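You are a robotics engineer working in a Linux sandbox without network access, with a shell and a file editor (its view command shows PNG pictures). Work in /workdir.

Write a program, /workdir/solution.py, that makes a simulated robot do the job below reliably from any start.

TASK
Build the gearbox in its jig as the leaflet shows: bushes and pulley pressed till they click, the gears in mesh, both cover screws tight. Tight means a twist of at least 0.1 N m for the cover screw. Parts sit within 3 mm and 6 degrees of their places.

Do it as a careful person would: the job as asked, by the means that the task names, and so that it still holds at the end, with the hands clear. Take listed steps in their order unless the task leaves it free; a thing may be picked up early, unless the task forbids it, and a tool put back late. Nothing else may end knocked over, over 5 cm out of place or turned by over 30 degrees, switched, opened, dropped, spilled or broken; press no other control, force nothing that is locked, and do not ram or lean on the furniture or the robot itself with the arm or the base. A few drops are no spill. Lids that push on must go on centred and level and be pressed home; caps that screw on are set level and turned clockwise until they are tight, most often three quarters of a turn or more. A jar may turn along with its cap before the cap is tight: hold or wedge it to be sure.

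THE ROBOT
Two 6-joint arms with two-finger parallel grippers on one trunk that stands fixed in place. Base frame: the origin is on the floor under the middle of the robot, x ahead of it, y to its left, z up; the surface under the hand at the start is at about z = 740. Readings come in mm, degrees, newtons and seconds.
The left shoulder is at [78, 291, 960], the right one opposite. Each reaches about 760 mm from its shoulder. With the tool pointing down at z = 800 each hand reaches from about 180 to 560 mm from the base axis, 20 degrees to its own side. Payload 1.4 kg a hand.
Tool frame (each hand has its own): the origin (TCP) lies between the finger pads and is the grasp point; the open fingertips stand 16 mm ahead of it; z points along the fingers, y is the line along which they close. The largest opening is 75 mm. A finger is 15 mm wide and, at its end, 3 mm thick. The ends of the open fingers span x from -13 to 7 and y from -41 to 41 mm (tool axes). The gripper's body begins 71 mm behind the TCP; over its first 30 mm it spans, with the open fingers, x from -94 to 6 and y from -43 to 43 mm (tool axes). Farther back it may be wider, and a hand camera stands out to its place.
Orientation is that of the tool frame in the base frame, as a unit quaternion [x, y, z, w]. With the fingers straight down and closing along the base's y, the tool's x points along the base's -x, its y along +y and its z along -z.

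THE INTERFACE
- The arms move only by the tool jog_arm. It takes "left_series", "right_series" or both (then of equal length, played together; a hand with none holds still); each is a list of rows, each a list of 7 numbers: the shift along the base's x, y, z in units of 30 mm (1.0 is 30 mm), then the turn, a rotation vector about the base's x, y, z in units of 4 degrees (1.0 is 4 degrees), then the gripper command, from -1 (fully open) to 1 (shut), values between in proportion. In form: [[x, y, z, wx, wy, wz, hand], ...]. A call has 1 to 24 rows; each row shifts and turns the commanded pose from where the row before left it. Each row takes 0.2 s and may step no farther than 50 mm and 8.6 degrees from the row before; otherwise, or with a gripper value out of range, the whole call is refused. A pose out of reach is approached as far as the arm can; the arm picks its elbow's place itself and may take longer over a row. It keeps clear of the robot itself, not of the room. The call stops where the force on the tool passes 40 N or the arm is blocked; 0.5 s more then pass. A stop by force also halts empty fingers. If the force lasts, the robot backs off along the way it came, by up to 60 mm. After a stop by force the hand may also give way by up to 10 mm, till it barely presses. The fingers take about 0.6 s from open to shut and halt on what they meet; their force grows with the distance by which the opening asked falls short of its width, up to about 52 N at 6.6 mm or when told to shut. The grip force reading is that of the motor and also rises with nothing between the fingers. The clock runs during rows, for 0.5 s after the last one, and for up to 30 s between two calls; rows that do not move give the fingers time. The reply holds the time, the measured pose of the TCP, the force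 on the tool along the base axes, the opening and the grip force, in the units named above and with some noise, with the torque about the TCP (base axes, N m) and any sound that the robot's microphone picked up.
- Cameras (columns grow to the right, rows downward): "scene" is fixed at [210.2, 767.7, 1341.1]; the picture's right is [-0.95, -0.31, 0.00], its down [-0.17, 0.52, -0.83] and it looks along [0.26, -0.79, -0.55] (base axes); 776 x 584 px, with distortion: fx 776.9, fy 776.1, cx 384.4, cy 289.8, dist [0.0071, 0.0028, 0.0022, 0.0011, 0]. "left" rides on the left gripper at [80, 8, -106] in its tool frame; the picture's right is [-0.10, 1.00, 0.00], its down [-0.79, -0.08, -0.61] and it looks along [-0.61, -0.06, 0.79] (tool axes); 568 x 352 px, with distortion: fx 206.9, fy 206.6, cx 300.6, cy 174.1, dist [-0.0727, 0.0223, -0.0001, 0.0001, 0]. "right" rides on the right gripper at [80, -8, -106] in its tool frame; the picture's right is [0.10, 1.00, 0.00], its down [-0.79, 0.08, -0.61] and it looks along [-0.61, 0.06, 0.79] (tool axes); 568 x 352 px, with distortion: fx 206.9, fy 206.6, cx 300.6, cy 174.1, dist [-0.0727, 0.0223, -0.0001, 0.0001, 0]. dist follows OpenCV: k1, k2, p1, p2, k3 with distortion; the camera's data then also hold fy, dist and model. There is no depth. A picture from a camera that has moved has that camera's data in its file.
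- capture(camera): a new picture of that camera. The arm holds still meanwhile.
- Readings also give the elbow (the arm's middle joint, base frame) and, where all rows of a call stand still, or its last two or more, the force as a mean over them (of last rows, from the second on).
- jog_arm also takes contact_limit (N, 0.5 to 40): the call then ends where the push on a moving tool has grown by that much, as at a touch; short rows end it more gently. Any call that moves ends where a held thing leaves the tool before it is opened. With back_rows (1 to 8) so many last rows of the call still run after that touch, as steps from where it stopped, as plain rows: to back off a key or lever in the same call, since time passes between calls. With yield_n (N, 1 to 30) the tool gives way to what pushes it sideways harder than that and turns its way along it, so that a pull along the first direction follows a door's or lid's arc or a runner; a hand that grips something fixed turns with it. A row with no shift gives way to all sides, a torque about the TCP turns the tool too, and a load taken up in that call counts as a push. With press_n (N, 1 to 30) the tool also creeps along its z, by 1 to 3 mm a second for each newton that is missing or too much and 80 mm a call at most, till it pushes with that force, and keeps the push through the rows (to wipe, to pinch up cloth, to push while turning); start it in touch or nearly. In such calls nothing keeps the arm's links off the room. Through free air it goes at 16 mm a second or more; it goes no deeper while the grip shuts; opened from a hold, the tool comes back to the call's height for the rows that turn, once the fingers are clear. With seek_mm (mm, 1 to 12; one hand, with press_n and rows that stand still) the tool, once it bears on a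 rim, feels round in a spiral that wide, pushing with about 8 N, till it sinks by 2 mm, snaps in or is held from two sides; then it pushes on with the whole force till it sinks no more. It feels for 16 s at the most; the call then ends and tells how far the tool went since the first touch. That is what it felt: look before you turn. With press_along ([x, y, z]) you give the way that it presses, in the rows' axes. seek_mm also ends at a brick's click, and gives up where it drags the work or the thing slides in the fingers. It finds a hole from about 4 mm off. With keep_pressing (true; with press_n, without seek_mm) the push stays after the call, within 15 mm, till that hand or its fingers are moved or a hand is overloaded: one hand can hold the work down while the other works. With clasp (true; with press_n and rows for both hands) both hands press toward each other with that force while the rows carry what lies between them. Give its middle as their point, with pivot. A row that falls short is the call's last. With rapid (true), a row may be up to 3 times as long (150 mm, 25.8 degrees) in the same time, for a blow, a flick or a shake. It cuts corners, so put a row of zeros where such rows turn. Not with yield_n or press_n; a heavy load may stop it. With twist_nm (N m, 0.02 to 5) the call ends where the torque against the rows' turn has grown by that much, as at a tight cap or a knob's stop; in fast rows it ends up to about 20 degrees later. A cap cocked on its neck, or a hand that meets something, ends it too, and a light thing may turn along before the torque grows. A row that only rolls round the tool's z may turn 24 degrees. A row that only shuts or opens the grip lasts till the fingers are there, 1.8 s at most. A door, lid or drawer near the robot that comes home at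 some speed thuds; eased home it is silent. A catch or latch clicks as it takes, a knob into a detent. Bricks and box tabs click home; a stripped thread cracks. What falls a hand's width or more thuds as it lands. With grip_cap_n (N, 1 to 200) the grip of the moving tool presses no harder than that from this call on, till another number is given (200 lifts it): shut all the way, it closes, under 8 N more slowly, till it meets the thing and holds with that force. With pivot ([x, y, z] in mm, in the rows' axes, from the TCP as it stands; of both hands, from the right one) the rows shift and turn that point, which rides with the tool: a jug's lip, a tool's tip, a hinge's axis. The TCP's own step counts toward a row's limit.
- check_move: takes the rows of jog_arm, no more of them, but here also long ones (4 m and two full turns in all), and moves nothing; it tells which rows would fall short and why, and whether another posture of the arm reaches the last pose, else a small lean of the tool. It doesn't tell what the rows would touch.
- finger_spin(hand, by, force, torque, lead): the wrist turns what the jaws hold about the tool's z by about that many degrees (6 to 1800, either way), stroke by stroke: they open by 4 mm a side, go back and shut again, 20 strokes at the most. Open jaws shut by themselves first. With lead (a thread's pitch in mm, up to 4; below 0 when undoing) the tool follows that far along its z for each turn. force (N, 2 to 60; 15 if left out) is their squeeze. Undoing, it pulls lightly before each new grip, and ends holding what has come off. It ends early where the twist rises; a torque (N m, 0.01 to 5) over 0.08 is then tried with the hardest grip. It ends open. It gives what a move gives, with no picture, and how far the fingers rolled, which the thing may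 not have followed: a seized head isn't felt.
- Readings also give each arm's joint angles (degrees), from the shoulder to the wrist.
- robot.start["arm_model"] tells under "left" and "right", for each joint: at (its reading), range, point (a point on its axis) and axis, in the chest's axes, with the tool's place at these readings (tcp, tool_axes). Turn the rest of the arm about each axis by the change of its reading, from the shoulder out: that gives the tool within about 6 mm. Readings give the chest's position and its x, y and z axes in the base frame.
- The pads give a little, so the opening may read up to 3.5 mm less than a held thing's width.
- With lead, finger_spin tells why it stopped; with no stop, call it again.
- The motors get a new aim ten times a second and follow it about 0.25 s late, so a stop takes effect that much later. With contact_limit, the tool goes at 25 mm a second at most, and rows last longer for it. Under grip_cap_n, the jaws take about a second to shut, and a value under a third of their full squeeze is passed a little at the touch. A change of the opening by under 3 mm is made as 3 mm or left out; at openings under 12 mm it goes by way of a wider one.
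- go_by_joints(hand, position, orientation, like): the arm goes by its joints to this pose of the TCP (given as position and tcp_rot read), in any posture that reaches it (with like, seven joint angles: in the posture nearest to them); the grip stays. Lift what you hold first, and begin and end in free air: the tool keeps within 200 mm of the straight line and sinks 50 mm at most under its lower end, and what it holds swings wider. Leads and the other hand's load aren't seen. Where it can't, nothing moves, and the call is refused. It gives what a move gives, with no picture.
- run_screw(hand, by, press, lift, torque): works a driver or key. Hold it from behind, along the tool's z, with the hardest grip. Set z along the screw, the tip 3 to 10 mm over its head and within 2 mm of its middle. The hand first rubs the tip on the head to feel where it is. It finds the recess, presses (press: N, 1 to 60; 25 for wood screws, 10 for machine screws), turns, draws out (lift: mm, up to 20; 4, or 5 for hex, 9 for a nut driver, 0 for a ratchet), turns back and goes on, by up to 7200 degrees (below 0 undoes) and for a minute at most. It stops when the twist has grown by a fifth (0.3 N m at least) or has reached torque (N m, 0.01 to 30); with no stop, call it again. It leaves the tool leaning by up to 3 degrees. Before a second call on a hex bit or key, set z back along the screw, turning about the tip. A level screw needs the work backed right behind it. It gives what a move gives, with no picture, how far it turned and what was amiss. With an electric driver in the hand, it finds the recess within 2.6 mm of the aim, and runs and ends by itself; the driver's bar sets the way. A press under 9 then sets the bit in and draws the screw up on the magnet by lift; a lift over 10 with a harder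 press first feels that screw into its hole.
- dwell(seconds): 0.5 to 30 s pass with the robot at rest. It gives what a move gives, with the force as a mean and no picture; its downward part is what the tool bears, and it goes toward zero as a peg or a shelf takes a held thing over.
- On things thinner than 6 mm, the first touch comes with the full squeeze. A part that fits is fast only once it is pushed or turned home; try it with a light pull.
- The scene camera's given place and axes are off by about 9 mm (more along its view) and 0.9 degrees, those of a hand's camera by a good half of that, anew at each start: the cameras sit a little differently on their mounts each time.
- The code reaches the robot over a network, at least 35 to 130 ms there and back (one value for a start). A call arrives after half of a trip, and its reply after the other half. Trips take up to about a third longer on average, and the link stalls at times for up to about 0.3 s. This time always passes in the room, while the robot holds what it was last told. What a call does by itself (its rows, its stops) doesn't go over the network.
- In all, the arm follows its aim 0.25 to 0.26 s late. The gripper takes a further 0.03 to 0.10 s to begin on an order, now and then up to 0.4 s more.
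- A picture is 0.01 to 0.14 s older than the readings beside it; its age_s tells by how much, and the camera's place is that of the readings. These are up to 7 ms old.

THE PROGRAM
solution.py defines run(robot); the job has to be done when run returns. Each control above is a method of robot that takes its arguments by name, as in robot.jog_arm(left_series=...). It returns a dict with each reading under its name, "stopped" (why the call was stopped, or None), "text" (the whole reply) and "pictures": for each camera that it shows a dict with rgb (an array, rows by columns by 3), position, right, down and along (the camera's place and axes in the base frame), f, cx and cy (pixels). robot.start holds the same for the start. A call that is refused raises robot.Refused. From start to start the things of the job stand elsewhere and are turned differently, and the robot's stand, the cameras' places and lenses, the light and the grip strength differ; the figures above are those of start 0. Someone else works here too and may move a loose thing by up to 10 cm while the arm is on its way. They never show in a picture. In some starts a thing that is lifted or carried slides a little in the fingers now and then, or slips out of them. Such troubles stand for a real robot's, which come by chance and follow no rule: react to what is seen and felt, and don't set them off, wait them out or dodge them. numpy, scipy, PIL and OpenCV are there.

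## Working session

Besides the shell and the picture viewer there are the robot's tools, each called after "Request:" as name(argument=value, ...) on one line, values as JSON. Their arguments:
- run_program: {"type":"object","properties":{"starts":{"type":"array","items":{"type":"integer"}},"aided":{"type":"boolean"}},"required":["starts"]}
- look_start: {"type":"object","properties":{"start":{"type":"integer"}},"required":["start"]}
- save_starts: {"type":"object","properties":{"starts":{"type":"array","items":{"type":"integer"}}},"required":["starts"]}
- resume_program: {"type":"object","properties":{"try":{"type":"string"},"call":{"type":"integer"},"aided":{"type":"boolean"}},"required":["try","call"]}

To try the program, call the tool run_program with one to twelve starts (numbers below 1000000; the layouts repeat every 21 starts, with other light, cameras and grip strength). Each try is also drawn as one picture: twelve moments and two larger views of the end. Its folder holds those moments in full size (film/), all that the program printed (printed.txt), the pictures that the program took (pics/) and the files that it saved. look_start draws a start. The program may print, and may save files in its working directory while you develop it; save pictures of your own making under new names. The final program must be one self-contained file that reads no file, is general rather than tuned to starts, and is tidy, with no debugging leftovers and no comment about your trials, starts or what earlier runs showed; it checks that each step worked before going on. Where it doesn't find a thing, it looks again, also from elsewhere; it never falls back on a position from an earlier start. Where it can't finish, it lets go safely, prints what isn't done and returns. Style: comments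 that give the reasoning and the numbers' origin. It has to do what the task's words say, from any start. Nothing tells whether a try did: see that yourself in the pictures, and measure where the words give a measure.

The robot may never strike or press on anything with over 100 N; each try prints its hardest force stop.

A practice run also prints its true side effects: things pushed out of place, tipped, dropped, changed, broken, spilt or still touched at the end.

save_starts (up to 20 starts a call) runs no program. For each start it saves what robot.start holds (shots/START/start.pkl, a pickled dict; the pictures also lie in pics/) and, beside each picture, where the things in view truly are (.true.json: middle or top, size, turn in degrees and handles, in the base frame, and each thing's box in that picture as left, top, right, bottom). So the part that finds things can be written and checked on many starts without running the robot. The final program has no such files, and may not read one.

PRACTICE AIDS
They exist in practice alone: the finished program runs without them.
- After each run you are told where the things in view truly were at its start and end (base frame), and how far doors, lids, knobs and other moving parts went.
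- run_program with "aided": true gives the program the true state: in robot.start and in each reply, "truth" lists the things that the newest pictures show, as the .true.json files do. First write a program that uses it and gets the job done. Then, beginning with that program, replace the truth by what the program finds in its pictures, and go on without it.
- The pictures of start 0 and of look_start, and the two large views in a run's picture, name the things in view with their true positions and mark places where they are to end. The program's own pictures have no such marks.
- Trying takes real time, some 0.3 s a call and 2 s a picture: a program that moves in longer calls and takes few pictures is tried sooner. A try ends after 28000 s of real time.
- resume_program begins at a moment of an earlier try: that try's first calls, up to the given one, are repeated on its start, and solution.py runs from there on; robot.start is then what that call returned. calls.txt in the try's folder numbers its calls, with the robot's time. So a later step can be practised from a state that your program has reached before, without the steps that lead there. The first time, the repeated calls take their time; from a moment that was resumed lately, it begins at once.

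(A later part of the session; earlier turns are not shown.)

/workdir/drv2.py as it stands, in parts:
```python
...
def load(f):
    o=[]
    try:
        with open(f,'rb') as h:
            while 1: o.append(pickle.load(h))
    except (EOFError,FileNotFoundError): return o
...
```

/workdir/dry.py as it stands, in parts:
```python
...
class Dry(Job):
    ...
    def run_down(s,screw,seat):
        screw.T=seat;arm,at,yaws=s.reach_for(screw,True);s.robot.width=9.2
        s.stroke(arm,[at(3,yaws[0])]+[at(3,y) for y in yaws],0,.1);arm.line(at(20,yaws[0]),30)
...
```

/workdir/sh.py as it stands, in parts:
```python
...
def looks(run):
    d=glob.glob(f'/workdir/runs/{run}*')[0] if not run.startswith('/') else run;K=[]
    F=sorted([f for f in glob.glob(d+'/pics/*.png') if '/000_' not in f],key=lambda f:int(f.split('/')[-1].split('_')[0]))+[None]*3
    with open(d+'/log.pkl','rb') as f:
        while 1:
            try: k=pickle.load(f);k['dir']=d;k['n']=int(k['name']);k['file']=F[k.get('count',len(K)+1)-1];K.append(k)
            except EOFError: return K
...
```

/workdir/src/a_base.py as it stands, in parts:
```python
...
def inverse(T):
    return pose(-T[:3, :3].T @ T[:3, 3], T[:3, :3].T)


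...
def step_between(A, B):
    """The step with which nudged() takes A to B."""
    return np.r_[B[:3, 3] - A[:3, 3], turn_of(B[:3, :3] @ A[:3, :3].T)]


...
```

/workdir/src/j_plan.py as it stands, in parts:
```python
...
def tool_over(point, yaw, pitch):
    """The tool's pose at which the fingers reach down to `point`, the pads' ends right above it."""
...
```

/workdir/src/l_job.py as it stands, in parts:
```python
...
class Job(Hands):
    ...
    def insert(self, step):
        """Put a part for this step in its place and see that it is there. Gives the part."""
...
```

```bash
cd /workdir; sed -n 1,200p ex17.py | grep -n "" | sed -n 1,95p | cut -c1-260; grep -vE '^(look|back out|entry)' runs/032_start3/log.txt | grep -n -B3 -A8 'torque grew' | cut -c1-200 | head -70
```

```text
1:from dev_run import *
2:import l_job,f_world,j_plan,i_survey
3:N=int(os.getcwd().split('start')[-1]) if 'start' in os.getcwd() else 0
4:L=l_job.LEAFLET;L[:]=[L[0],L[11],L[12+(N%21 in(8,17,13,14))]]
5:WITH_A=N%21 in(8,14,5,19,3)
6:TIP=5
7:SHAPES['driver']=lambda:[Round(0,5,.8,STEEL,2.9),Round(5,46.5,2.9,STEEL),Round(46.5,51,8,RED,11.7),Round(51,61,11.7,RED,10.7),Round(61,71,10.7,RED,14),Round(71,97,14,RED),Round(97,106.5,14,RED,10)]
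8:HOLDS['driver']=(28.0,69.0,75);MASSES['driver']=0.04
9:class X(Dev):
10:    def fetch_early(s,step): pass
11:    def yaw(s,screw):
12:        ts=[t for t in s.robot.truth or [] if t['name']=='cover screw' and norm(np.array(t['centre'])+s.off-screw.centre)<10]
13:        return ts[0]['yaw'] if ts else None
14:    def state(s,arm,about):
15:        d=joints_for(arm.side,arm.command)[0]-arm.joints-arm.bias(arm.joints)
16:        return dict(d=d,joints=arm.joints.copy(),T=arm.T.copy(),force=arm.force,torque=arm.torque,opening=arm.opening,grip=arm.reply[arm.side+'_grasp_force'],tz=arm.torque[2]+np.cross(arm.at-about,arm.force)[2]/1000,stopped=arm.reply['stopped'])
17:    def tighten(self, screw, seat):
18:        arm, pitch, yaws = self.strokes(screw)
19:        at = lambda height, yaw: tool_over(np.r_[seat[:2, 3], COVER_TOP + height], yaw, pitch)
20:        self.make_room(arm);self.travel(arm, at(20, yaws[0]), 18)
21:        proud,last=6.2,None
22:        for number in range(40):
23:            if number % 4 == 0 or proud < 1.6:
24:                self.measure(screw, self.look(arm), shifted(seat, max(proud, 0) * UP));y=self.yaw(screw)
25:                if proud<1 and last is not None and y is not None and (last-y)%360<(yaws[0]-yaws[-1])-25: break
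26:                if not WITH_A and proud<.75: break
27:                last=y
28:            height = max(proud - 1, 0.3)
29:            made = self.stroke(arm, [at(height, yaws[0])] + [at(height - (1 if proud > 5 else 0.3), yaw) for yaw in yaws], screw, proud < 2)
30:            if made: proud -= made[0]
31:            elif proud<1: last=None
32:        screw.T=seat
33:        if WITH_A: self.A(arm,screw,seat)
34:        arm.line(shifted(arm.T,15*UP),30)
35:        self.B(screw,seat)
36:    def A(self,arm,screw,seat):
37:        g=np.random.default_rng(N);head=np.r_[seat[:2,3],COVER_TOP];radial=heading(head-BASES[arm.side])
38:        P=lambda h,yaw,p,dx: upright(*head,yaw)@tool_over((dx,0,h),0,p)
39:        space=Space(arm,18,self.obstacles(screw));ways=[]
40:        for p in (0,15,30,45):
41:            for y0 in (15,45,-15,75,-45):
42:                Ts=np.array([P(2,radial+y0-a,p,0) for a in(0,15,30)])
43:                if strain(arm,Ts,10).max()<4 and min(space.room(shifted(T,UP)) for T in Ts)>1.5: ways.append((p,radial+y0));break
44:        log('ways',ways);g.shuffle(ways)
45:        t0=self.robot.t;per=230/len(ways)
46:        for k,(p,y0) in enumerate(ways):
47:            arm.line(shifted(arm.T,8*UP),30,learn=.3);arm.line(P(10,y0,p,0),60,learn=.3)
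48:            tests=[(dx,F,0) for dx in(-2.5,0,2.5) for F in(1.5,5)]+[(0,3,tw) for tw in(.08,.11,.15)];tests=[tests[i] for _ in range(3) for i in g.permutation(len(tests))]
49:            for dx,F,tw in tests:
50:                if self.robot.t>t0+per*(k+1): break
51:                self.look(arm);y=self.yaw(screw)
52:                arm.settle(P(2,y0,p,dx),.8,1.2,3);arm.line(P(0,y0,p,dx),8);arm.push(F,rows=2)
53:                arm.jog([],0,rest=4);a=self.state(arm,head);h=step_between(P(0,y0,p,dx),arm.T)[2]
54:                arm.follow([arm.calibration.joints_for(P(min(h,.5),y0-t,p,dx))[0] for t in(3.5,7.5,15,22.5,30)],bearing=F,**(dict(twist_nm=tw) if tw else {}));b=self.state(arm,head)
55:                arm.set_opening(18)
56:                arm.follow([arm.calibration.joints_for(P(3,y0-t,p,dx))[0] for t in np.linspace(-step_between(a['T'],arm.T)[5],0,5)],learn=.2)
57:                with open('tests.pkl','ab') as f: pickle.dump(dict(side=arm.side,p=p,y0=y0,dx=dx,F=F,tw=tw,a=a,b=b,before=y,head=head,A=P(0,y0,p,0),B=P(0,y0-30,p,0)),f)
58:                if 'crack' in ' '.join(arm.heard): log('CRACK');return
59:        self.look(arm);log('final yaw A',self.yaw(screw))
60:    def B(self,screw,seat):
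61:        head=np.r_[seat[:2,3],COVER_TOP+3.3];RACK['driver']=(60,-150,TIP);home=pose(self.jig+RACK['driver'])
62:        del self.fixtures['driver'];driver=Part('driver',home);driver.lift=40;self.parts.append(driver)
63:        planner,best=Planner(self,driver),(np.inf,)
64:        for arm,grip in itertools.product(self.arms.values(),grips('driver')):
65:            pick=cheapest(planner.stops(arm,grip,home))
66:            if not pick: continue
67:            yaws=heading(head-BASES[arm.side])+np.arange(90,-91,-6);poses=np.array([upright(*head,y)@grip.T for y in yaws]);space=Space(arm,28,self.obstacles(screw,driver))
68:            costs=[c if c<np.inf and space.room(T)>6 else np.inf for c,T in zip(strain(arm,poses,20),poses)]
69:            for first,count in itertools.product(range(len(yaws)),range(11,26,2)):
70:                if first+count<=len(yaws):
71:                    best=min(best,(pick.cost+grip.cost/2+max(costs[first:first+count])+60/(count-1),arm,pick,yaws[first:first+count]),key=lambda b:b[0])
72:        cost,arm,pick,yaws=best;log('driver plan',cost,self.describe(pick),yaws[[0,-1]])
73:        self.take(driver,pick)
74:        G=lambda y,d=(0,0,0): upright(*(head+d),y)
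75:        y0=yaws[0];mid=yaws[len(yaws)//2]
76:        flat=G(mid,(-15,-np.sign(head[1]-self.jig[1])*17,-3.3))
77:        self.travel(arm,shifted(flat@inverse(arm.held_at),25*UP));self.hover(arm,flat,9)
78:        hs=[self.lower(arm,flat,h,8) for h in(5,2,-1,-4,-7)];log('touch cover',np.array(hs),arm.held.at-flat[:3,3],arm.force)
79:        self.picture(arm.side);log('pic',self.robot.pics);more=hs[-1]+.5 if hs[-1]>-4.5 else self.lower(arm,flat,-12,8)+.5
80:        self.lower(arm,flat,more+14,20,learn=.3);log('longer by',more);head=head+more*UP
81:        self.lower(arm,G(y0),10,40,learn=.3);self.hover(arm,G(y0),4)
82:        found=[]
83:        for d in ((0,0),(1.6,0),(-1.6,0),(0,1.6),(0,-1.6)):
84:            aim=G(y0,(*d,0));self.lower(arm,aim,3.5,learn=.2);arm.settle(shifted(aim@inverse(arm.held_at),3*UP),.5,1.2,3);before=arm.held.at-head
85:            self.lower(arm,aim,-4,10);arm.push(3,arm.held_at[:3,3],2);at=arm.held.at-head;log('probe',d,before,'->',at,arm.force);found.append(at)
86:            self.lower(arm,aim,3.5,20)
87:        low=min(f[2] for f in found);spot=np.mean([f for f in found if f[2]<low+.8],axis=0)*[1,1,0]
88:        for stroke in range(5):
89:            F=(10,10,14,18,22)[stroke];aim=G(y0,spot)
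90:            self.lower(arm,aim,4,50,learn=.2);self.hover(arm,aim,3);self.lower(arm,aim,low,10);arm.push(F,arm.held_at[:3,3],3);tip=arm.held.at.copy();log('stroke',stroke,F,tip-head,arm.force)
91:            z=tip[2]
92:            for y in yaws:
93:                z=min(z,arm.held.at[2]);T=upright(*tip[:2],z,y)@inverse(arm.held_at)
94:                j=arm.calibration.joints_for(T)[0];last=arm.joints
95:                lead=np.clip(2*(j-last),-arm.DRAG,arm.DRAG)
74-stroke [-0.   0.8 -0.2] 9.2 [45.8  5.7]
75-measure screw 0.62 [-0.1  0.   0.2 -0.1 -0.1  0. ] true [540. 155. 786.] tilt 0 yaw -39.0 | err [-0.1  0.1  0.6] lean 0.1
76-ways [(15, np.float64(-1.6755148085941869)), (30, np.float64(-1.6755148085941869)), (45, np.float64(-1.6755148085941869))]
77:  !! 240 stopped in row 2 (left hand): the torque grew by the amount asked; the commanded pose is now the measured one
78-  !! 248 stopped in row 5 (left hand): the force on the tool passed its limit at 55 N (the readings are from after the 
79-  !! 273 stopped in row 4 (left hand): the held thing left the tool; the commanded pose is now the measured one
80:  !! 281 stopped in row 2 (left hand): the torque grew by the amount asked; the commanded pose is now the measured one
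81:  !! 330 stopped in row 2 (left hand): the torque grew by the amount asked; the commanded pose is now the measured one
82:  !! 350 stopped in row 3 (left hand): the torque grew by the amount asked; the commanded pose is now the measured one
83:  !! 378 stopped in row 2 (left hand): the torque grew by the amount asked; the commanded pose is now the measured one
84:  !! 386 stopped in row 3 (left hand): the torque grew by the amount asked; the commanded pose is now the measured one
85-  !! 412 stopped in row 5 (left hand): the held thing left the tool; the commanded pose is now the measured one
86-final yaw A -71.0
87-driver plan 5.03 l y-30 p45 at[602. -58. 829.] room30.0 least0.6 [ 49.3 -82.7]
88-at grasp [ 0.3  0.6  0.  -0.  -0.1  0.4]
89-opening 26.4 28.0
90-in hand driver 0.3 [ 0.3 -0.1  0.1 -0.1  0.   0.1] 25.8 est [606.2 -60.8 834.6]
91-slid? 0.4 [ -4.7   0.2  15.2  -0.2 -15.7   0.1]
92-in hand driver 0.27 [ 0.4  0.2  0.  -0.1 -0.   0.1] 25.8 est [535.1 135.4 865.9]
```

```bash
cd /workdir; ls runs/033_start3 | head; sed -n '556,560p' runs/033_start3/calls.txt | cut -c1-700; python - <<'E'
import pickle,numpy as np,glob
for s in (8,14,5,19,3):
    f=open(f'/workdir/runs/032_start{s}/tests.pkl','rb');R=[]
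    while 1:
        try:R.append(pickle.load(f))
        except EOFError:break
    print(s,' '.join('%d/%.2f:%s'%(r['p'],r['tw'],('T%s'%r['b']['stopped'].split()[3] if r['b']['stopped'] and 'torque' in r['b']['stopped'] else '-')) for r in R if r['tw']))
E
for s in 2 7 8 13 9 16 17 3 10 15; do echo -n "$s: "; grep -E '^(stroke|strokes) ' runs/033_start$s/log.txt | awk '/^strokes/{printf "\n   %s%s ",substr($3,1,1),$4;next} {e=$(NF-1); printf "%s", e=="free"?".":e=="twist"?"T("$(NF-2)","$NF")":e=="missed"?"m":"S"}'; echo; done
```

```text
calls.txt
film
film.png
log.pkl
log.txt
pics
printed.txt
solution.py
556 915.6 s jog_arm
557 917.2 s jog_arm
558 919.9 s jog_arm
559 920.0 s capture
560 921.1 s jog_arm
2: 
   l35 .....m.m............m....S
   l30 .........T(33,0.15).T(32,0.15)
   r35 .........m.............S
   r30 .......T(30,0.18)T(33,0.15)
7: 
   r40 mmm....mm.m......................S
   r35 .....m..........
   r40 S
   r35 m........S...T(24,0.14)..
   r40 S
   r35 ...........m....
   r40 S
   r35 ....S.......T(5,0.14)...
   r40 S
   r35 .
8: 
   l25 ...m....m.mmmmm..m.m.m..m..m....
   l25 T(12,0.14)
   l15 .....T(11,0.18)..........
   l25 ..T(21,0.14)
   l15 .....T(18,0.18).........T(2,0.14)
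13: 
   r35 ............mm.m.....T(99,0.14)
   r25 ................
   r35 S
   r25 ...mT(20,0.18)mm......m.m
   r35 S
   r25 .m........T(3,0.15)...T(32,0.14)
9: 
   l30 ......m......m.....T(26,0.14)
   l20 ........mm......
   l30 ..m.mm....
   l20 ...............m
   l30 .mm.m.T(3,0.14)
   l20 .......mm.......
   l30 .S
   l20 ...
16: 
   r40 ......m....mm....m........S
   l35 ...........m....
   r40 S
   l35 ..T(7,0.21)T(9,0.21)
   r30 ...m.mm..mm..mm.........T(72,0.14)
   r20 .........
17: 
   l25 .m.m..m..m..mmmmm.mm.mmmmmmmmmmm
   l25 mmmmmmmmmmmmmmmmmmmmmmmmmmmm....
   l25 ....T(84,0.14)
   l15 ..............T(11,0.14).
   l25 S
   l15 ....m...........
   l25 ...mmmm.m
3: 
   l25 ...............T(72,0.14)
   l10 ......m.m.mmmmmm
   l25 T(4,0.14)
   l10 T(3,0.21).......T(4,0.15)
   l30 m.m................S
   l20 ........T(5,0.15)T(24,0.15)
10: 
   r35 .....m....mm..mm............T(10,0.14)
   r25 .mmSmmmmmmSS..T(5,0.14).
   r35 ..T(60,0.14)
   r25 ..mSS...T(34,0.15)....mS.
   r35 mS
   r25 mT(12,0.21)...S.....S...m
   r35 T(5,0.14)
   r25 .......T(5,0.18)..S.S..T(19,0.14)
   r30 .
15: 
   l30 m..mm...mmmmmm.m..mm...m.mm.....S
   l20 ..T(4,0.21)..T(7,0.18)
   r30 .......m.........S
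   r20 ..mm...m........
   r30 T(3,0.14)
   r20 ..........mm.T(30,0.14)..
   r30 Traceback (most recent call last):
  File "<stdin>", line 3, in <module>
FileNotFoundError: [Errno 2] No such file or directory: '/workdir/runs/032_start8/tests.pkl'
```

```bash
cd /workdir; ls runs/032_start*/tests.pkl; python - <<'E'
import pickle,numpy as np,glob,sys
sys.path.insert(0,'/workdir/src')
from b_kin import *
for p in sorted(glob.glob('/workdir/runs/032_start*/tests.pkl')):
    f=open(p,'rb');R=[]
    while 1:
        try:R.append(pickle.load(f))
        except EOFError:break
    print(p.split('/')[-2])
    for i,r in enumerate(R):
        st=r['b']['stopped'] or ''
        print('  p%d dx%.1f F%.1f tw%.2f op%.1f grip%.0f yaw%s turned%.0f dtz%.2f dTz%.2f %s'%(r['p'],r['dx'],r['F'],r['tw'],r['a']['opening'],r['a']['grip'],r['before'],-step_between(r['a']['T'],r['b']['T'])[5],r['b']['tz']-r['a']['tz'],r['b']['torque'][2]-r['a']['torque'][2],st[11:16]+st[28:48])) if r['tw'] else 0
E
```

```text
runs/032_start19/tests.pkl
runs/032_start29/tests.pkl
runs/032_start3/tests.pkl
runs/032_start5/tests.pkl
032_start19
  p45 dx0.0 F3.0 tw0.15 op0.0 grip46 yaw35.0 turned29 dtz0.02 dTz0.01 
  p45 dx0.0 F3.0 tw0.11 op0.0 grip46 yaw35.0 turned29 dtz0.05 dTz0.03 
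  p15 dx0.0 F3.0 tw0.15 op9.8 grip61 yaw35.0 turned3 dtz-0.09 dTz-0.10 row 3: the torque grew by
  p15 dx0.0 F3.0 tw0.11 op9.8 grip60 yaw36.0 turned2 dtz-0.01 dTz-0.01 row 3: the torque grew by
  p15 dx0.0 F3.0 tw0.08 op9.6 grip60 yaw35.0 turned2 dtz-0.08 dTz-0.08 row 3: the torque grew by
  p0 dx0.0 F3.0 tw0.08 op9.5 grip60 yaw35.0 turned1 dtz-0.01 dTz-0.01 row 2: the torque grew by
  p30 dx0.0 F3.0 tw0.11 op4.5 grip60 yaw35.0 turned9 dtz-0.04 dTz-0.02 row 3: the held thing lef
032_start29
  p45 dx0.0 F3.0 tw0.11 op9.4 grip59 yaw-16.0 turned2 dtz-0.07 dTz-0.07 row 2): the torque grew b
  p45 dx0.0 F3.0 tw0.08 op9.4 grip59 yaw-17.0 turned1 dtz-0.02 dTz-0.02 row 2): the torque grew b
  p45 dx0.0 F3.0 tw0.15 op9.4 grip59 yaw-17.0 turned3 dtz-0.19 dTz-0.19 row 3): the torque grew b
  p30 dx0.0 F3.0 tw0.08 op9.4 grip59 yaw-52.0 turned1 dtz-0.02 dTz-0.02 row 2): the torque grew b
  p0 dx0.0 F3.0 tw0.15 op9.4 grip59 yaw-53.0 turned2 dtz-0.06 dTz-0.06 row 3): the torque grew b
  p0 dx0.0 F3.0 tw0.08 op9.4 grip60 yaw-53.0 turned1 dtz-0.02 dTz-0.01 row 2): the torque grew b
  p15 dx0.0 F3.0 tw0.08 op9.4 grip59 yaw-55.0 turned1 dtz-0.04 dTz-0.04 row 2): the torque grew b
  p15 dx0.0 F3.0 tw0.11 op9.0 grip59 yaw-57.0 turned1 dtz-0.09 dTz-0.09 row 2): the torque grew b
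  p15 dx0.0 F3.0 tw0.15 op9.0 grip59 yaw-57.0 turned5 dtz-0.10 dTz-0.10 row 3): the torque grew b
032_start3
  p45 dx0.0 F3.0 tw0.11 op9.4 grip59 yaw-40.0 turned2 dtz-0.08 dTz-0.07 row 2: the torque grew by
  p45 dx0.0 F3.0 tw0.08 op9.4 grip59 yaw-55.0 turned1 dtz-0.12 dTz-0.11 row 2: the torque grew by
  p30 dx0.0 F3.0 tw0.08 op9.2 grip59 yaw-63.0 turned0 dtz-0.02 dTz-0.01 row 2: the torque grew by
  p30 dx0.0 F3.0 tw0.15 op9.2 grip59 yaw-63.0 turned3 dtz0.01 dTz0.01 row 3: the torque grew by
  p15 dx0.0 F3.0 tw0.11 op8.8 grip59 yaw-68.0 turned2 dtz0.05 dTz0.05 row 2: the torque grew by
  p15 dx0.0 F3.0 tw0.15 op9.0 grip59 yaw-70.0 turned4 dtz-0.02 dTz-0.02 row 3: the torque grew by
032_start5
  p45 dx0.0 F3.0 tw0.15 op9.5 grip53 yaw-53.0 turned29 dtz0.18 dTz0.17 
  p45 dx0.0 F3.0 tw0.11 op9.5 grip53 yaw-53.0 turned19 dtz-0.04 dTz-0.04 row 5: the torque grew by
  p15 dx0.0 F3.0 tw0.15 op9.2 grip53 yaw-61.0 turned28 dtz-0.04 dTz-0.04 row 5: the torque grew by
  p15 dx0.0 F3.0 tw0.08 op9.0 grip53 yaw-94.0 turned18 dtz-0.03 dTz-0.04 row 5: the torque grew by
  p30 dx0.0 F3.0 tw0.11 op9.2 grip53 yaw-94.0 turned2 dtz-0.07 dTz-0.06 row 3: the torque grew by
  p30 dx0.0 F3.0 tw0.08 op9.2 grip53 yaw-94.0 turned3 dtz-0.07 dTz-0.07 row 3: the torque grew by
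  p0 dx0.0 F3.0 tw0.11 op9.5 grip53 yaw-99.0 turned2 dtz-0.03 dTz-0.03 row 3: the torque grew by
```

```bash
cd /workdir; st(){ awk -v a=$2 -v n=$3 '/^strokes/{c++} c>=a&&c<=n' runs/033_start$1/log.txt | grep -vE '^(look|back out|entry)' | sed -E 's/measure screw ([0-9.]+) \[[^]]* ([-0-9.]+) +[-0-9.]+ +[-0-9.]+ +[-0-9.]+ *\] true \[[^]]* ([0-9.]+) *\] tilt ([^ ]+) yaw ([^ ]+) .*/ <\1 \2 z\3 y\5>/; s/stopped in row ([0-9]+) \([a-z ]*\): the (.{18}).*/r\1 \2/; s/stroke //; s/ 0.14$//; s/left hand out of reach.*/OOR/;s/right hand out of reach.*/OOR/' | tr -s ' ' | tr '\n' ';' | cut -c1-$4; echo; }; echo 17; st 17 1 1 2600; echo; echo 8; st 8 1 1 2300; echo; echo 15; st 15 1 1 2000
```

```text
17
strokes 3.8 left 25 [ 35.9 -99.1] #503 t702 cpu57; <0.88 0.4 z792. y-179.0>;[ 0.7 -0. 1.1] 9.0 135 free;[ 2.1 -2.1 4.9] 18.0 0 missed; <0.79 0.3 z792. y54.0>;[-1.8 1. -2. ] 9.5 135 free; <0.68 0.1 z791. y-81.0>;[0.3 0.9 2.1] 18.5 0 missed; <0.82 0.3 z791. y-81.0>;[ 0.1 -0. 1. ] 9.0 135 free;[0.4 0.8 0.2] 9.2 135 free; <0.75 0.1 z790. y11.0>;[ 2.7 -2.6 4.5] 18.3 0 missed; <0.72 0.2 z790. y11.0>;[ 1.6 -0.8 0.5] 9.2 135 free;[-0.2 0. 1.4] 9.0 135 free; <0.72 0.3 z790. y105.0>;[ 1.2 -0.5 1.7] 18.0 0 missed; <0.75 0.3 z790. y105.0>;[ 0.9 -0.2 1.3] 9.0 135 free;[ 1.6 -1.1 1.1] 9.2 135 free; <0.69 0.1 z789. y-165.0>;[ 2.6 -0.5 2.3] 18.3 0 missed; <0.71 0.3 z789. y-165.0>;[ 1.7 -1.9 4.4] 18.3 0 missed; <0.68 0.4 z789. y-165.0>;[ 4.4 -3.2 5. ] 18.3 0 missed; <0.69 0.2 z789. y-165.0>;[ 3.2 -2.7 5.1] 18.3 0 missed; <0.61 0.3 z789. y-165.0>;[ 1.9 -2.4 2.6] 18.3 0 missed; <0.81 0.3 z789. y-165.0>;[ 0.9 -0.3 -1.3] 9.5 135 free; <0.69 0. z789. y63.0>;[ 4.8 -3.9 5.1] 18.5 0 missed; <0.65 0.1 z789. y63.0>;[ 1.9 -2. 1.3] 18.5 0 missed; <0.68 -0.4 z789. y63.0>;[-0.4 -1.5 0.8] 9.0 135 free; <0.69 0.3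 z788. y-73.0>;[ 4.2 -2.6 4.9] 18.0 0 missed; <0.55 0.3 z788. y-73.0>;[ 2.3 -1.2 2.9] 18.0 0 missed; <0.55 0.3 z788. y-73.0>;[ 3.6 -3.3 6.2] 18.0 0 missed; <0.66 0.1 z788. y-73.0>;[ 2.2 -1.8 2.5] 18.0 0 missed; <0.62 0.1 z788. y-73.0>;[ 4.9 -3.6 6. ] 18.0 0 missed; <0.47 0.2 z788. y-73.0>;[ 5.2 -4.5 5.2] 18.0 0 missed; <0.5 0.2 z788. y-73.0>;[ 5.6 -4.8 8.1] 18.0 0 missed; <0.62 0.2 z788. y-73.0>;[ 3.8 -2.9 4.9] 18.0 0 missed; <0.61 0.4 z788. y-73.0>;[ 2.9 -2.8 5.1] 18.0 0 missed; <0.62 0.2 z788. y-73.0>;[ 3.8 -3.8 5.6] 18.0 0 missed; <0.66 0.2 z788. y-73.0>;[ 4.7 -4. 6.3] 18.0 0 missed;FAILED the screw does not run down #734 t1029 cpu63;


8
strokes 3.67 left 25 [ 34. -101.] #495 t657 cpu39; <0.78 0.7 z792. y-155.0>;[ 0.8 -0.4 -0.5] 9.5 135 free;[0.9 0.1 0.8] 9.1 136 free;[ 1.2 -0.1 1.1] 9.1 135 free; <0.6 0.4 z791. y152.0>;[ 2.3 -1.4 3.4] 18.2 0 missed; <0.61 0.6 z791. y152.0>;[-0.5 -0.4 1.5] 9.1 135 free;[ 0.7 -0.4 1.1] 9.5 136 free; <0.75 0.4 z790. y-119.0>;[ 0.5 -0.4 0.5] 9.1 135 free;[ 0.3 0. -0. ] 9.1 135 free;[ 0.3 -0. 2.6] 18.2 0 missed; <0.74 0.5 z789. y-31.0>;[ 0.1 -0.8 1.2] 9.1 135 free;[ 1.5 -1.4 2.8] 17.9 0 missed; <0.66 0.4 z789. y-167.0>;[ 1.9 -0.9 1.9] 17.9 0 missed; <0.58 0.4 z789. y-167.0>;[ 2.1 -0.7 1.7] 17.9 0 missed; <0.58 0.6 z789. y-167.0>;[ 2.4 -2.2 2.9] 17.9 0 missed; <0.63 0.6 z789. y-167.0>;[ 2.8 -1.4 1.8] 17.9 0 missed; <0.55 0.4 z789. y-167.0>;[ 2.1 -1.1 -1. ] 9.5 135 free;[-0.5 0.7 -0.5] 9.1 135 free;[ 3.8 -2.1 6.8] 18.2 0 missed; <0.63 0.7 z788. y-74.0>;[ 2.3 -1.1 1. ] 9.1 135 free;[ 0.1 -0.7 2.3] 18.2 0 missed; <0.6 0.7 z788. y150.0>;[ 1.8 -1.6 0.2] 9.1 135 free; <0.61 0.7 z787. y14.0>;[ 3.9 -2.1 4.4] 18.2 0 missed; <0.63 0.9 z787. y14.0>;[ 0.3 -0.2 -0.6] 9.5 135 free;[ 1.5 -0.9 0.5] 9.1 135 free; <0.42 0.3 z787. y105.0>;[ 2.8 -0.5 0.4] 17.9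 0 missed; <0.61 0.4 z787. y105.0>;[ 1.4 -0.6 0. ] 9.1 135 free;[ 1.3 -0.5 0.3] 9.1 135 free; <0.61 1. z786. y5.0>;[ 3. -2.7 4.2] 17.9 0 missed; <0.63 0.9 z786. y5.0>;[ 1.3 -2.2 0.1] 9.1 135 free;[ 1.8 -0.2 0.2] 9.1 135 free; <0.61 1.2 z786. y3.0>;[ 1.9 -0.1 0.3] 9.1 135 free;[ 1.1 -0.3 0.1] 9.1 135 free;FAILED the screw does not run down #734 t1074 cpu43;


15
strokes 4.21 left 30 [ 37.7 -82.3] #624 t871 cpu58; <0.55 0.3 z792. y170.0>;[ 1.4 -1.2 2.7] 17.5 0 missed; <0.82 0.3 z792. y170.0>;[ 1. -1. 0.2] 9.4 121 free;[0.3 0.8 0.4] 9.4 120 free; <0.8 0.5 z791. y-67.0>;[ 0.3 -0.4 2.2] 18.5 0 missed; <0.8 0.2 z791. y-67.0>;[ 1.5 -1.2 4.5] 18.5 0 missed; <0.61 0.3 z791. y-67.0>;[ 0.3 -0.8 -1.6] 9.4 120 free; <0.76 0.1 z791. y173.0>;[ 0.4 -1.7 -0.8] 9.4 120 free;[0.7 0.5 0.1] 9.4 121 free;[ 0.9 -0.7 2.7] 18.5 0 missed; <0.79 0.3 z790. y-65.0>;[ 0.9 -1.4 1.9] 18.5 0 missed; <0.77 0.3 z790. y-65.0>;[ 1.5 -1.3 3. ] 18.5 0 missed; <0.69 0.1 z790. y-65.0>;[ 4.3 -2.3 5.2] 18.5 0 missed; <0.61 0.3 z790. y-65.0>;[ 2.4 -2.5 4.6] 18.5 0 missed; <0.8 0.4 z790. y-65.0>;[ 3.4 -1.5 5.7] 18.5 0 missed; <0.75 0.7 z790. y-65.0>;[-0. 0.1 0.2] 9.4 120 free; <0.67 0.2 z790. y174.0>;[ 3. -1.2 3.9] 18.5 0 missed; <0.66 0.2 z790. y174.0>;[ 0.8 -1.4 0.3] 9.4 120 free;[ 0.3 -0.4 -1.2] 9.4 120 free; <0.68 0.6 z789. y-65.0>;[0.2 0.4 1.8] 18.5 0 missed; <0.68 0.4 z789. y-65.0>;[ 1.2 -0.6 2.2] 18.5 0 missed; <0.63 0.5 z789. y-65.0>;[ 0.4 -0.6 1.5] 9.4 120 free; <0.64 0.3 z789. y174.0>;[ 1.9 -1.2 1.3] 9.4 120 free;[-0.2 -1.7 1.4] 9.4 120 free;[ 0.6 -1. 1.6] 18.2 0 missed; <0.76 0.5 z788. y-65.0>;[ 0.4 -0.7 1. ] 9.4 120 free;[ 1.2 -1. 1.8] 18.5 0 missed; <0.58 -0.1 z788. y175.0>;[ 1.4 -1. 3.1] 18.5 0 missed; <0.55 0.1 z788. y175.0>;[-0.1 -0.4 0. ] 9.4 120 free;[-0.1 0.1 0.4] 9.4 120 free;[-0.4 0.2 0.9] 9.4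 120 free; <0.63 0.2 z787. y175.0>;[0.7 0.1 0.8] 9.4 119 free;[0.6 0.4 1. ] 9.1 120 free; !! 835 r16 held thing left th;[0.8 0.4 1.1] 0.0 109 slipped off;
```

```bash
cd /workdir; cat sh2.py | head -30; python - <<'E'
from sh import *
np.set_printoptions(linewidth=220,precision=1,suppress=True)
K=looks('033_start17')
from j_plan import tool_over
for k in K:
    if 503<int(k['name'])<735:
        T=k['T']@inverse(k['mount']);aim=tool_over(np.r_[k['jig'][:2]+(0,65),799],35.9,25)
        print(k['name'],step_between(aim,T),end=';')
E
```

```text
"""sh2.py RUN:call ... [-w W] [-c cols] [-l 0/1]"""
import sys; from sh import *
a=sys.argv[1:];o={'-w':200,'-c':2,'-l':1}
while a[-2:-1] and a[-2] in o: o[a[-2]]=int(a[-1]);a=a[:-2]
ims=[]
for x in a:
    r,n=x.split(':');K=looks(r);k=min(K,key=lambda k:abs(k['n']-int(n)));ims.append(overlay(k,o['-w'],1300/o['-c']/o['-w'],lines=o['-l']))
mont(ims,o['-c'])
505 [ 3.  -0.6 24.2 -0.5 -0.4 -0.2];520 [-0.6  0.8  4.   0.3  0.2 -0. ];529 [ 0.8  1.1  8.4  0.  -0.2 -0. ];536 [-0.4 -0.1  5.4  0.1 -0.2 -0.1];548 [ 2.6  0.5  8.8  0.  -0.4 -0.2];555 [ 1.2 -1.6  8.8 -0.2 -0.2  0.2];572 [ 2.5 -0.5  8.2 -0.3 -0.4 -0.2];579 [ 0.7  0.1  4.2 -0.1 -0.1 -0.1];593 [ 2.7 -0.2  6.5 -0.3 -0.3  0. ];600 [ 1.6 -0.2  4.5 -0.1 -0.2  0.1];607 [ 2.5 -1.9  7.3 -0.5 -0.5 -0. ];614 [ 2.8 -2.   9.3 -0.5 -0.7 -0. ];621 [ 1.2 -1.1  6.6 -0.2 -0.3 -0.1];628 [ 2.6 -2.2  7.1 -0.3 -0.3  0.1];637 [ 2.9 -2.1  6.2 -0.2 -0.4  0. ];644 [ 3.1 -3.2  6.8 -0.7 -0.9 -0.3];650 [ 3.4 -3.4  6.6 -0.6 -0.7 -0.2];659 [ 2.  -0.6  2.7 -0.1  0.1  0. ];666 [ 2.5 -2.8  6.1 -0.6 -0.3  0. ];672 [ 2.  -2.6  6.3 -0.4 -0.3 -0.2];679 [ 3.8 -2.5  8.8 -0.4 -0.7 -0.2];686 [ 1.9 -1.7  6.8 -0.5 -0.4  0. ];693 [ 5.2 -3.8 10.8 -0.8 -1.   0.2];700 [ 4.9 -3.9  9.9 -0.6 -0.9 -0.1];707 [ 4.7 -3.7  9.4 -0.7 -0.8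 -0. ];714 [ 2.  -3.1  5.9 -0.6 -0.4 -0.3];721 [ 2.6 -1.9  5.8 -0.4 -0.3 -0. ];728 [ 3.8 -3.5 10.4 -0.7 -0.8  0.1];
```

```bash
cd /workdir; for s in 0 1 3 5 10 14 19; do echo -n "$s: "; grep -E '^(stroke|strokes) ' runs/031_start$s/log.txt | head -70 | tr -d '[]' | awk '/^strokes/{printf "\n   %s%s %s: ",substr($3,1,1),$4,$5;next} {printf "%.0f ",$4}'; echo; done; grep -E '^(stroke|strokes) ' runs/031_start0/log.txt | head -4;  for s in 2 7 13 9 16 3 10 15; do echo -n "$s: "; grep -E '^(stroke|strokes) ' runs/033_start$s/log.txt | head -60 | tr -d '[]' | awk '/^strokes/{printf "\n   %s%s %s: ",substr($3,1,1),$4,$5;next} {printf "%.0f ",$4}'; echo; done
```

```text
0: 
   l25 49.5: 1 2 -2 -4 -3 0 1 -0 -0 1 1 -1 -0 -0 0 -0 -0 -0 -1 0 -0 -1 -0 
   r35 80.5: 1 2 -0 1 0 1 -0 -0 2 1 1 -1 -1 0 2 0 -1 -0 0 -0 0 0 -0 1 0 0 0 -0 0 0 1 0 -1 -0 0 0 0 -0 0 1 0 0 0 -0 0 
1: 
   l40 20.8: 1 1 -0 -0 1 -1 4 -1 -0 -0 -0 1 3 -2 -1 -0 -0 0 0 0 -0 -0 0 0 -0 0 1 0 -0 -0 0 0 0 1 -0 0 0 0 0 0 0 0 0 0 0 0 1 1 -0 0 0 -0 -0 0 0 1 0 0 1 0 0 0 0 1 
   l40 20.8: 0 0 0 -0 
3: 
   l25 65.8: 2 1 0 1 -0 1 2 1 2 -2 0 0 -0 -0 -0 0 -0 0 0 0 0 -0 -0 0 0 
   l30 30.5: -2 2 4 2 0 -3 -1 -1 3 -0 1 -1 0 -0 -1 2 -1 1 -0 0 0 0 -0 0 0 -0 -0 0 0 -0 -0 0 0 0 -0 0 -0 -0 0 -0 0 0 0 
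5: 
   l25 47.1: -1 1 -1 -1 -3 -1 -1 -1 4 2 2 -1 0 0 -0 0 0 0 0 -0 0 0 -0 0 -0 0 
   r25 104.5: 1 -0 -1 -2 2 1 -0 -2 3 -0 1 1 0 0 -0 0 0 1 0 0 
10: 
   r35 74.6: 0 0 -2 0 0 -1 0 1 2 0 -0 0 -2 -1 0 1 0 -0 -1 -1 -0 0 0 -1 -0 1 1 -0 0 -0 0 0 0 -0 0 0 0 0 0 0 1 0 1 1 0 0 0 0 -0 -0 -0 -1 1 0 -1 0 0 1 0 0 1 -0 1 -0 
   r35 74.6: -0 1 0 0 
14: 
   r30 88.5: 3 -1 -0 3 2 1 -1 1 3 2 -1 0 1 2 3 5 -0 -0 2 1 0 -0 0 1 1 -0 0 0 0 0 -0 0 0 0 0 1 0 1 0 1 0 -0 1 0 0 0 0 0 
   r30 88.5: -0 0 0 0 0 0 1 0 0 0 0 0 0 
   r25 97.: 3 -0 -2 -1 -1 -0 
19: 
   l25 58.8: -2 -1 -1 2 1 1 -1 -0 2 1 0 1 1 0 0 0 0 0 -0 0 0 0 
   r25 109.1: -2 -1 3 -0 -2 1 -1 -2 1 0 -1 1 0 0 0 0 -0 0 0 0 
strokes 3.56 left 25 [  49.5 -100.5] #440 t611 cpu39
stroke [-1.6  0.3  0.6] 9.0 [41.5  6.2]
stroke [-0.5  0.4  2. ] 18.0 0
stroke [-0.9  0.7 -1.6] 9.6 [41.6 -0.5]
2: 
   l35 19.5: 0 -0 -2 1 0 2 -3 2 -0 -1 -2 1 -1 1 -1 -1 -1 -1 -1 -1 -0 -0 -0 -0 -1 -1 
   l30 -5.5: -0 -0 -0 -0 -1 -0 -0 -0 -1 -0 -1 -0 
   r35 66.5: 1 -2 -0 1 -1 1 -1 -2 -1 2 1 1 1 0 1 -1 -0 1 -1 
7: 
   r40 67.5: 2 2 4 1 -2 -0 2 2 3 0 2 -0 -3 -0 -2 -0 -1 -1 0 -2 -1 -0 -1 -0 1 -1 -0 -0 0 -0 0 -1 0 0 
   r35 50.: -1 -1 0 -1 0 0 -0 -0 -0 -1 -0 -0 -0 -0 -1 -0 
   r40 67.5: 0 
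   r35 50.: -0 -0 0 -0 -1 
13: 
   r35 85.8: 1 -0 -1 1 -2 1 -0 -1 -2 1 -1 1 3 2 1 2 -1 1 -1 -0 -0 0 
   r25 48.3: -1 -1 -1 -0 -0 -1 -1 -0 -1 -0 -1 -1 -0 -1 -1 -1 
   r35 85.8: 0 
   r25 48.3: -1 -0 -0 -1 -1 -0 -0 -0 -0 -1 -1 -1 -0 -0 -1 -0 
   r35 85.8: 
9: 
   l30 31.1: 1 -0 -3 0 1 -0 2 0 0 -0 0 -1 0 2 1 0 -0 -0 0 -0 
   l20 -8.9: -1 -1 -0 -1 -0 0 -1 -2 -1 -1 -1 -2 -1 -1 -0 -1 
   l30 31.1: 0 -0 -1 -0 -1 -1 -0 -0 -1 -1 
   l20 -8.9: -1 -1 -0 -0 -1 -0 -1 -0 0 -1 
16: 
   r40 74.9: -1 -4 -1 0 -2 0 2 1 0 0 1 5 2 2 1 -0 0 3 -0 1 1 -1 -0 0 -0 -0 0 
   l35 -12.8: -1 -2 -1 -1 -1 -1 -1 -3 -1 -1 -1 -2 -2 -2 -2 -1 
   r40 74.9: -0 
   l35 -12.8: -0 -1 0 -1 
   r30 78.6: 1 1 -2 3 2 2 2 
3: 
   l25 65.8: 1 -1 1 2 0 1 -1 1 1 -0 0 -0 -0 0 0 0 
   l10 -6.7: -1 -0 -0 -1 -0 -1 -1 -1 -1 -1 -2 -1 -1 -1 -1 -1 
   l25 65.8: -0 
   l10 -6.7: -0 -0 -0 -0 -0 -1 -0 -1 -1 
   l30 30.5: 2 0 2 1 -3 0 -0 1 0 2 1 -1 1 
10: 
   r35 74.6: -1 1 -1 1 -1 2 0 1 -0 -1 4 3 -1 -1 3 -2 1 1 -0 -0 -1 1 -1 -1 0 1 -0 1 -0 
   r25 42.1: -1 -1 -1 -0 -0 -0 -0 -1 -0 -1 0 -1 -1 -1 -1 -0 
   r35 74.6: -0 -0 -0 
   r25 42.1: -1 -1 -0 -1 -1 -0 -1 -1 
15: 
   l30 37.7: 3 0 0 2 4 -2 -1 0 3 2 3 5 5 6 0 4 0 -1 2 2 2 1 1 2 1 2 3 0 0 1 1 1 1 
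   l20 -2.3: 1 0 0 0 1 1 
   r30 90.6: 1 -2 -3 1 2 0 0 2 1 0 -0 -1 -1 0 -1 0 0 0 
```

```bash
cd /workdir; cat src/b_kin.py; cat runs/033_start17/calls.txt | sed -n '686,700p' | tr '\n' ';'
```

```text
from a_base import *
# ---------------------------------------------------------------- kinematics

# Link lengths and limits as robot.start["arm_model"] gives them. Joint angles are counted so that
# both arms share one formula: swing, shoulder, elbow, wrist pitch, wrist side tilt, roll.
BASES = {"left": np.array([60.1, 300.0, 960.0]), "right": np.array([60.1, -300.0, 960.0])}
SHOULDER_OUT, UPPER_ARM, WRIST_LINK = 20.0, 264.0, 74.0
FOREARM, FOREARM_BEND = np.hypot(245.0, 60.0), np.arctan2(60.0, 245.0)
WRIST_IN_TOOL = np.array([-44.0, 0.0, -166.3])
LOWEST = np.array([-148.0, -88.0, 2.0, -88.0, -88.0, -118.0])
HIGHEST = np.array([148.0, 118.0, 175.0, 88.0, 88.0, 118.0])


def forward(side, joints):
    """The tool's pose, and a point on and the direction of each joint's axis."""
    swing, shoulder, elbow, pitch, tilt, roll = joints
    plane = turn((0, 0, swing))
    out, across = plane[:, 0], plane[:, 1]
    points = [BASES[side], BASES[side] + SHOULDER_OUT * out]
    for length, from_up in ((UPPER_ARM, np.radians(shoulder)),
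                            (FOREARM, np.radians(shoulder + elbow) - FOREARM_BEND),
                            (WRIST_LINK, np.radians(shoulder + elbow + pitch))):
        points.append(points[-1] + length * (np.sin(from_up) * out + np.cos(from_up) * UP))
    wrist = plane @ turn((0, shoulder + elbow + pitch - 180, 0))
    R = wrist @ turn((tilt, 0, 0)) @ turn((0, 0, roll)) @ np.diag([-1.0, 1.0, -1.0])
    axes = [UP, across, across, across, wrist[:, 0], -R[:, 2]]
    return pose(points[-1] - R @ WRIST_IN_TOOL, R), np.array(points + points[-1:]), np.array(axes)


def joints_for(side, T):
    """Joint angles for one or many tool poses, and how many degrees they have to spare.

    The last two axes meet in the arm's plane, so the solution is closed. A pose beyond the
    stretched arm gets a negative spare, as does one beyond a joint's stop."""
    R = T[..., :3, :3]
    wrist = T[..., :3, 3] + R @ WRIST_IN_TOOL - BASES[side]
    swing = np.arctan2(wrist[..., 1], wrist[..., 0])
    out, across = np.stack([np.cos(swing), np.sin(swing), 0 * swing], -1), np.stack([-np.sin(swing), np.cos(swing), 0 * swing], -1)
    z = R[..., 2]
    tilt = np.arcsin(np.clip(np.sum(z * across, -1), -1, 1))
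    from_up = np.arctan2(np.sum(z * out, -1), z[..., 2]) % (2 * np.pi)
    roll = np.arctan2(-np.sum(R[..., 0] * across, -1), np.sum(R[..., 1] * across, -1))
    a = norm(wrist[..., :2]) - SHOULDER_OUT - WRIST_LINK * np.sin(from_up)
    b = wrist[..., 2] - WRIST_LINK * np.cos(from_up)
    cosine = (a * a + b * b - UPPER_ARM ** 2 - FOREARM ** 2) / (2 * UPPER_ARM * FOREARM)
    bend = np.arccos(np.clip(cosine, -1, 1))
    shoulder = np.arctan2(a, b) - np.arctan2(FOREARM * np.sin(bend), UPPER_ARM + FOREARM * np.cos(bend))
    elbow = bend + FOREARM_BEND
    joints = np.degrees(np.stack([swing, shoulder, elbow, from_up - shoulder - elbow, tilt, roll], -1))
    spare = np.minimum(joints - LOWEST, HIGHEST - joints).min(-1)
    # Near full stretch a degree of bend is worth little reach, so count 1.5 mm of reach as a degree.
    return joints, np.minimum(spare, (UPPER_ARM + FOREARM - np.hypot(a, b)) / 1.5)


def spare_at(joints):
    """Degrees to spare at these joint angles; the elbow counts from the stretched arm."""
    span = np.sqrt(UPPER_ARM ** 2 + FOREARM ** 2 + 2 * UPPER_ARM * FOREARM * np.cos(np.radians(joints[2]) - FOREARM_BEND))
    return min(np.minimum(joints - LOWEST, HIGHEST - joints).min(), (UPPER_ARM + FOREARM - span) / 1.5)
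686 970.9 s capture;687 972.2 s jog_arm;688 973.4 s jog_arm;689 975.0 s jog_arm;690 976.6 s jog_arm;691 977.8 s jog_arm;692 978.7 s jog_arm;693 978.8 s capture;694 980.5 s jog_arm;695 982.1 s jog_arm;696 982.9 s jog_arm;697 984.5 s jog_arm;698 985.7 s jog_arm;699 986.7 s jog_arm;700 986.8 s capture;
```

```bash
cd /workdir
f(){ awk -v a="#$2 " -v n=$3 'index($0,a){on=1} on&&n-->0' runs/033_start$1/log.txt | sed -E 's/ cpu[0-9]+//; s/ least[0-9.]+//g; s/ tilt [^ ]+//' | tr -s ' ' | cut -c1-190; }; echo == 8; f 8 1058 34; echo == 13; f 13 1083 22; echo == 11; f 11 420 45
```

```text
== 8
===== screw r y57 p-10 at[ 342. -318. 758.] room5.0 -> r y29 p-10 at[277. -11. 758.] room6.0 #1058 t1532
entry [0. 7.8 1.6 0. 0. 0. ]
locate screw 0.76 [-1.2 1.1 0. -0. 0. 0.5] 35
locate screw 0.48 [-0.1 -0.3 -0. 0. 0. 1.1] 30
at grasp [-0.3 -0.1 0.2 0.3 0.1 0. ]
opening 9.5 9.6
look right 0 50 [0. 0. 0. 0. 0. 0.] False 30
look right 0 65 [0. 0. 0. 0. 0. 0.] False 30
in hand screw 0.19 [-0.2 -0. -0.1 0. -0. 0. ] 9.5 true [ 349. -314. 763.] yaw 127.0 | err [-1.6 0.1 0.1] lean 85.3
slid? 0.15 [-0.7 -0. 4. 0. 6. 0. ]
in hand screw 0.29 [-0.1 -0.3 0. 0. 0. 0.1] 9.5 true [287. -12. 759.] yaw 96.0 | err [-1. 0.8 -0.3] lean 85.0
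slid? 0.27 [-0.7 -0.3 0.9 0. -2.1 0.1]
in hand screw 0.32 [ 0.1 -0.3 0.2 0. 0. 0.1] 9.5 true [288. -11. 749.] yaw 98.0 | err [-1.2 0.7 0.1] lean 85.6
slid? 0.33 [-0.6 -0.4 1. 0. -2.1 0.1]
hover [0.2 0.3 0.3 0.1 0. 0.3]
===== screw l y-149 p-30 at[276. -12. 757.] room5.9 -> l y-40 p55 at[ 483. -108. 820.] room7.8 #1082 t1572
back out [0. 0. 8. 0. 0. 0.]
 !! 1086 left hand out of reach, approached as far as the arm can: row 1 (row 1: the arm would meet the robot's body; short by 11.0 mm and 3.0 degrees) 
locate screw 0.84 [ 2.3 1.2 -0. 0. -0. -2.3] 133
 !! 1088 left hand out of reach, approached as far as the arm can: row 2 (row 2: the arm would meet the robot's body; short by 5.0 mm and 2.0 degrees) 
locate screw 0.9 [ 0.2 -0.1 -0. -0. 0. -0.7] 133
 !! 1091 left hand out of reach, approached as far as the arm can: row 2 (row 2: the arm would meet the robot's body; short by 5.0 mm and 1.0 degrees) 
 !! 1092 left hand out of reach, approached as far as the arm can: row 2 (row 2: the arm would meet the robot's body; short by 5.0 mm and 1.0 degrees) 
 !! 1093 left hand out of reach, approached as far as the arm can: row 2 (row 2: the arm would meet the robot's body; short by 6.0 mm and 1.0 degrees) 
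 !! 1094 left hand out of reach, approached as far as the arm can: row 2 (row 2: the arm would meet the robot's body; short by 5.0 mm and 1.0 degrees) 
at grasp [-14.4 -12. -31.4 3.1 0.7 -9.6]
opening 0.0 9.6
LOST the screw is not between the fingers #1095 t1595
back out [0. 0. 8. 0. 0. 0.]
back out [0. 0. 8. 0. 0. 0.]
 !! 1099 left hand out of reach, approached as far as the arm can: row 1 (row 1: the arm would meet the robot's body; short by 5.0 mm and 2.0 degrees) 
found again screw [306.7 5.6 740. ] true [290. -11. 744.] yaw 95.0 | err [-0.3 -1.1 -0.3] lean 85.0
===== screw l y-153 p-30 at[277. -10. 757.] room5.9 -> l y-40 p55 at[ 483. -108. 820.] room7.8 #1102 t1603
 !! 1103 left hand out of reach, approached as far as the arm can: row 9 (row 9: the arm would meet the robot's body; short by 5.0 mm and 6.0 degrees) 
== 13
===== screw r y158 p-40 at[ 301. -221. 757.] room5.9 -> r y20 p45 at[ 531. -118. 821.] room12.3 #1083 t1568
 !! 1084 right hand out of reach, approached as far as the arm can: row 19 (row 19: the arm would meet the robot's body; short by 7.0 mm and 2.0 degrees) 
locate screw 0.68 [-1.6 0.4 -0. 0. 0. 1.4] 248
 !! 1086 right hand out of reach, approached as far as the arm can: row 1 (row 1: the arm would meet the robot's body; short by 5.0 mm and 1.0 degrees) 
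locate screw 0.58 [ 0.8 -0.3 0. 0. 0. 0.7] 243
 !! 1089 right hand out of reach, approached as far as the arm can: row 2 (row 2: the arm would meet the robot's body; short by 5.0 mm and 2.0 degrees) 
 !! 1090 right hand out of reach, approached as far as the arm can: row 2 (row 2: the arm would meet the robot's body; short by 6.0 mm and 2.0 degrees) 
 !! 1091 right hand out of reach, approached as far as the arm can: row 2 (row 2: the arm would meet the robot's body; short by 5.0 mm and 2.0 degrees) 
 !! 1092 right hand out of reach, approached as far as the arm can: row 2 (row 2: the arm would meet the robot's body; short by 5.0 mm and 2.0 degrees) 
at grasp [-16.3 -17.5 -29.8 -8.3 3.7 7.1]
opening 0.0 9.6
LOST the screw is not between the fingers #1093 t1584
back out [ 0. 0. 16. 0. 0. 0.]
back out [0. 0. 8. 0. 0. 0.]
 !! 1097 right hand out of reach, approached as far as the arm can: row 4 (row 4: the arm would meet the robot's body; short by 9.0 mm and 3.0 degrees) stopped in row 4 (right hand): the arm
END calls 1101 pics 211 t 1595.4 cpu 59.02 MB 365
== 11
===== screw r y42 p45 at[655. -38. 756.] room5.6 -> r y59 p45 at[358. 112. 756.] room6.2 #420 t626
locate screw 0.96 [-0.5 0.5 -0. -0. 0. 0.6] 335
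FAILED there is no clear way for the right arm #426 t650
===== screw r y42 p45 at[655. -37. 756.] room5.1 -> r y59 p45 at[358. 112. 756.] room6.2 #426 t650
locate screw 0.79 [-0.2 0. -0. -0. 0. -0.2] 327
locate screw 0.61 [ 1.2 0.5 0.4 -0. 0. -0.4] 110
locate screw 0.41 [-0.5 0.1 -0. 0. -0. -0.6] 213
LOST the screw is no longer where it was #434 t672
back out [-8.5 14.7 17. 0. 0. 0. ]
back out [ 0. 0. 16. 0. 0. 0.]
back out [-4.9 2.8 5.7 0. 0. 0. ]
found again screw [653.7 -43. 740. ] true [661. -28. 744.] yaw -54.0 | err [ 2.3 0.5 -0.3] lean 85.0
===== screw r y41 p45 at[656. -36. 756.] room6.1 -> r y59 p45 at[358. 112. 756.] room6.2 #442 t682
locate screw 0.72 [ 0.6 -0.1 0.4 -0. 0. 0.3] 0
entry [-7.8 0. 1.6 0. 0. 0. ]
locate screw 0.55 [ 0.3 0.7 0.3 0. -0. 0.4] 142
locate screw 0.58 [ 0. 0.2 0.1 0. -0. 0.6] 227
at grasp [ 0.3 -0.4 -0.2 0. 0.3 0.2]
opening 3.2 4.8
in hand screw 0.74 [ 0.1 -0. -0. -0. -0. -0. ] 3.2 true [657. -30. 757.] yaw -60.0 | err [2.8 1.7 0.5] lean 85.8
back out [-5.7 0. 5.7 0. 0. 0. ]
FAILED there is no clear way for the right arm #457 t704
===== aside screw r y0 p45 at[337. 4. 757.] room7.2 #457 t704
===== aside screw r y0 p45 at[337. 4. 757.] room7.2 #457 t704
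===== aside screw r y0 p45 at[337. 4. 757.] room7.2 #457 t704
 !! 458 stopped in row 3 (right hand): the force on the tool changed by as much as was asked; the commanded pose now l
END calls 460 pics 141 t 711.8 cpu 64.0 MB 297
```

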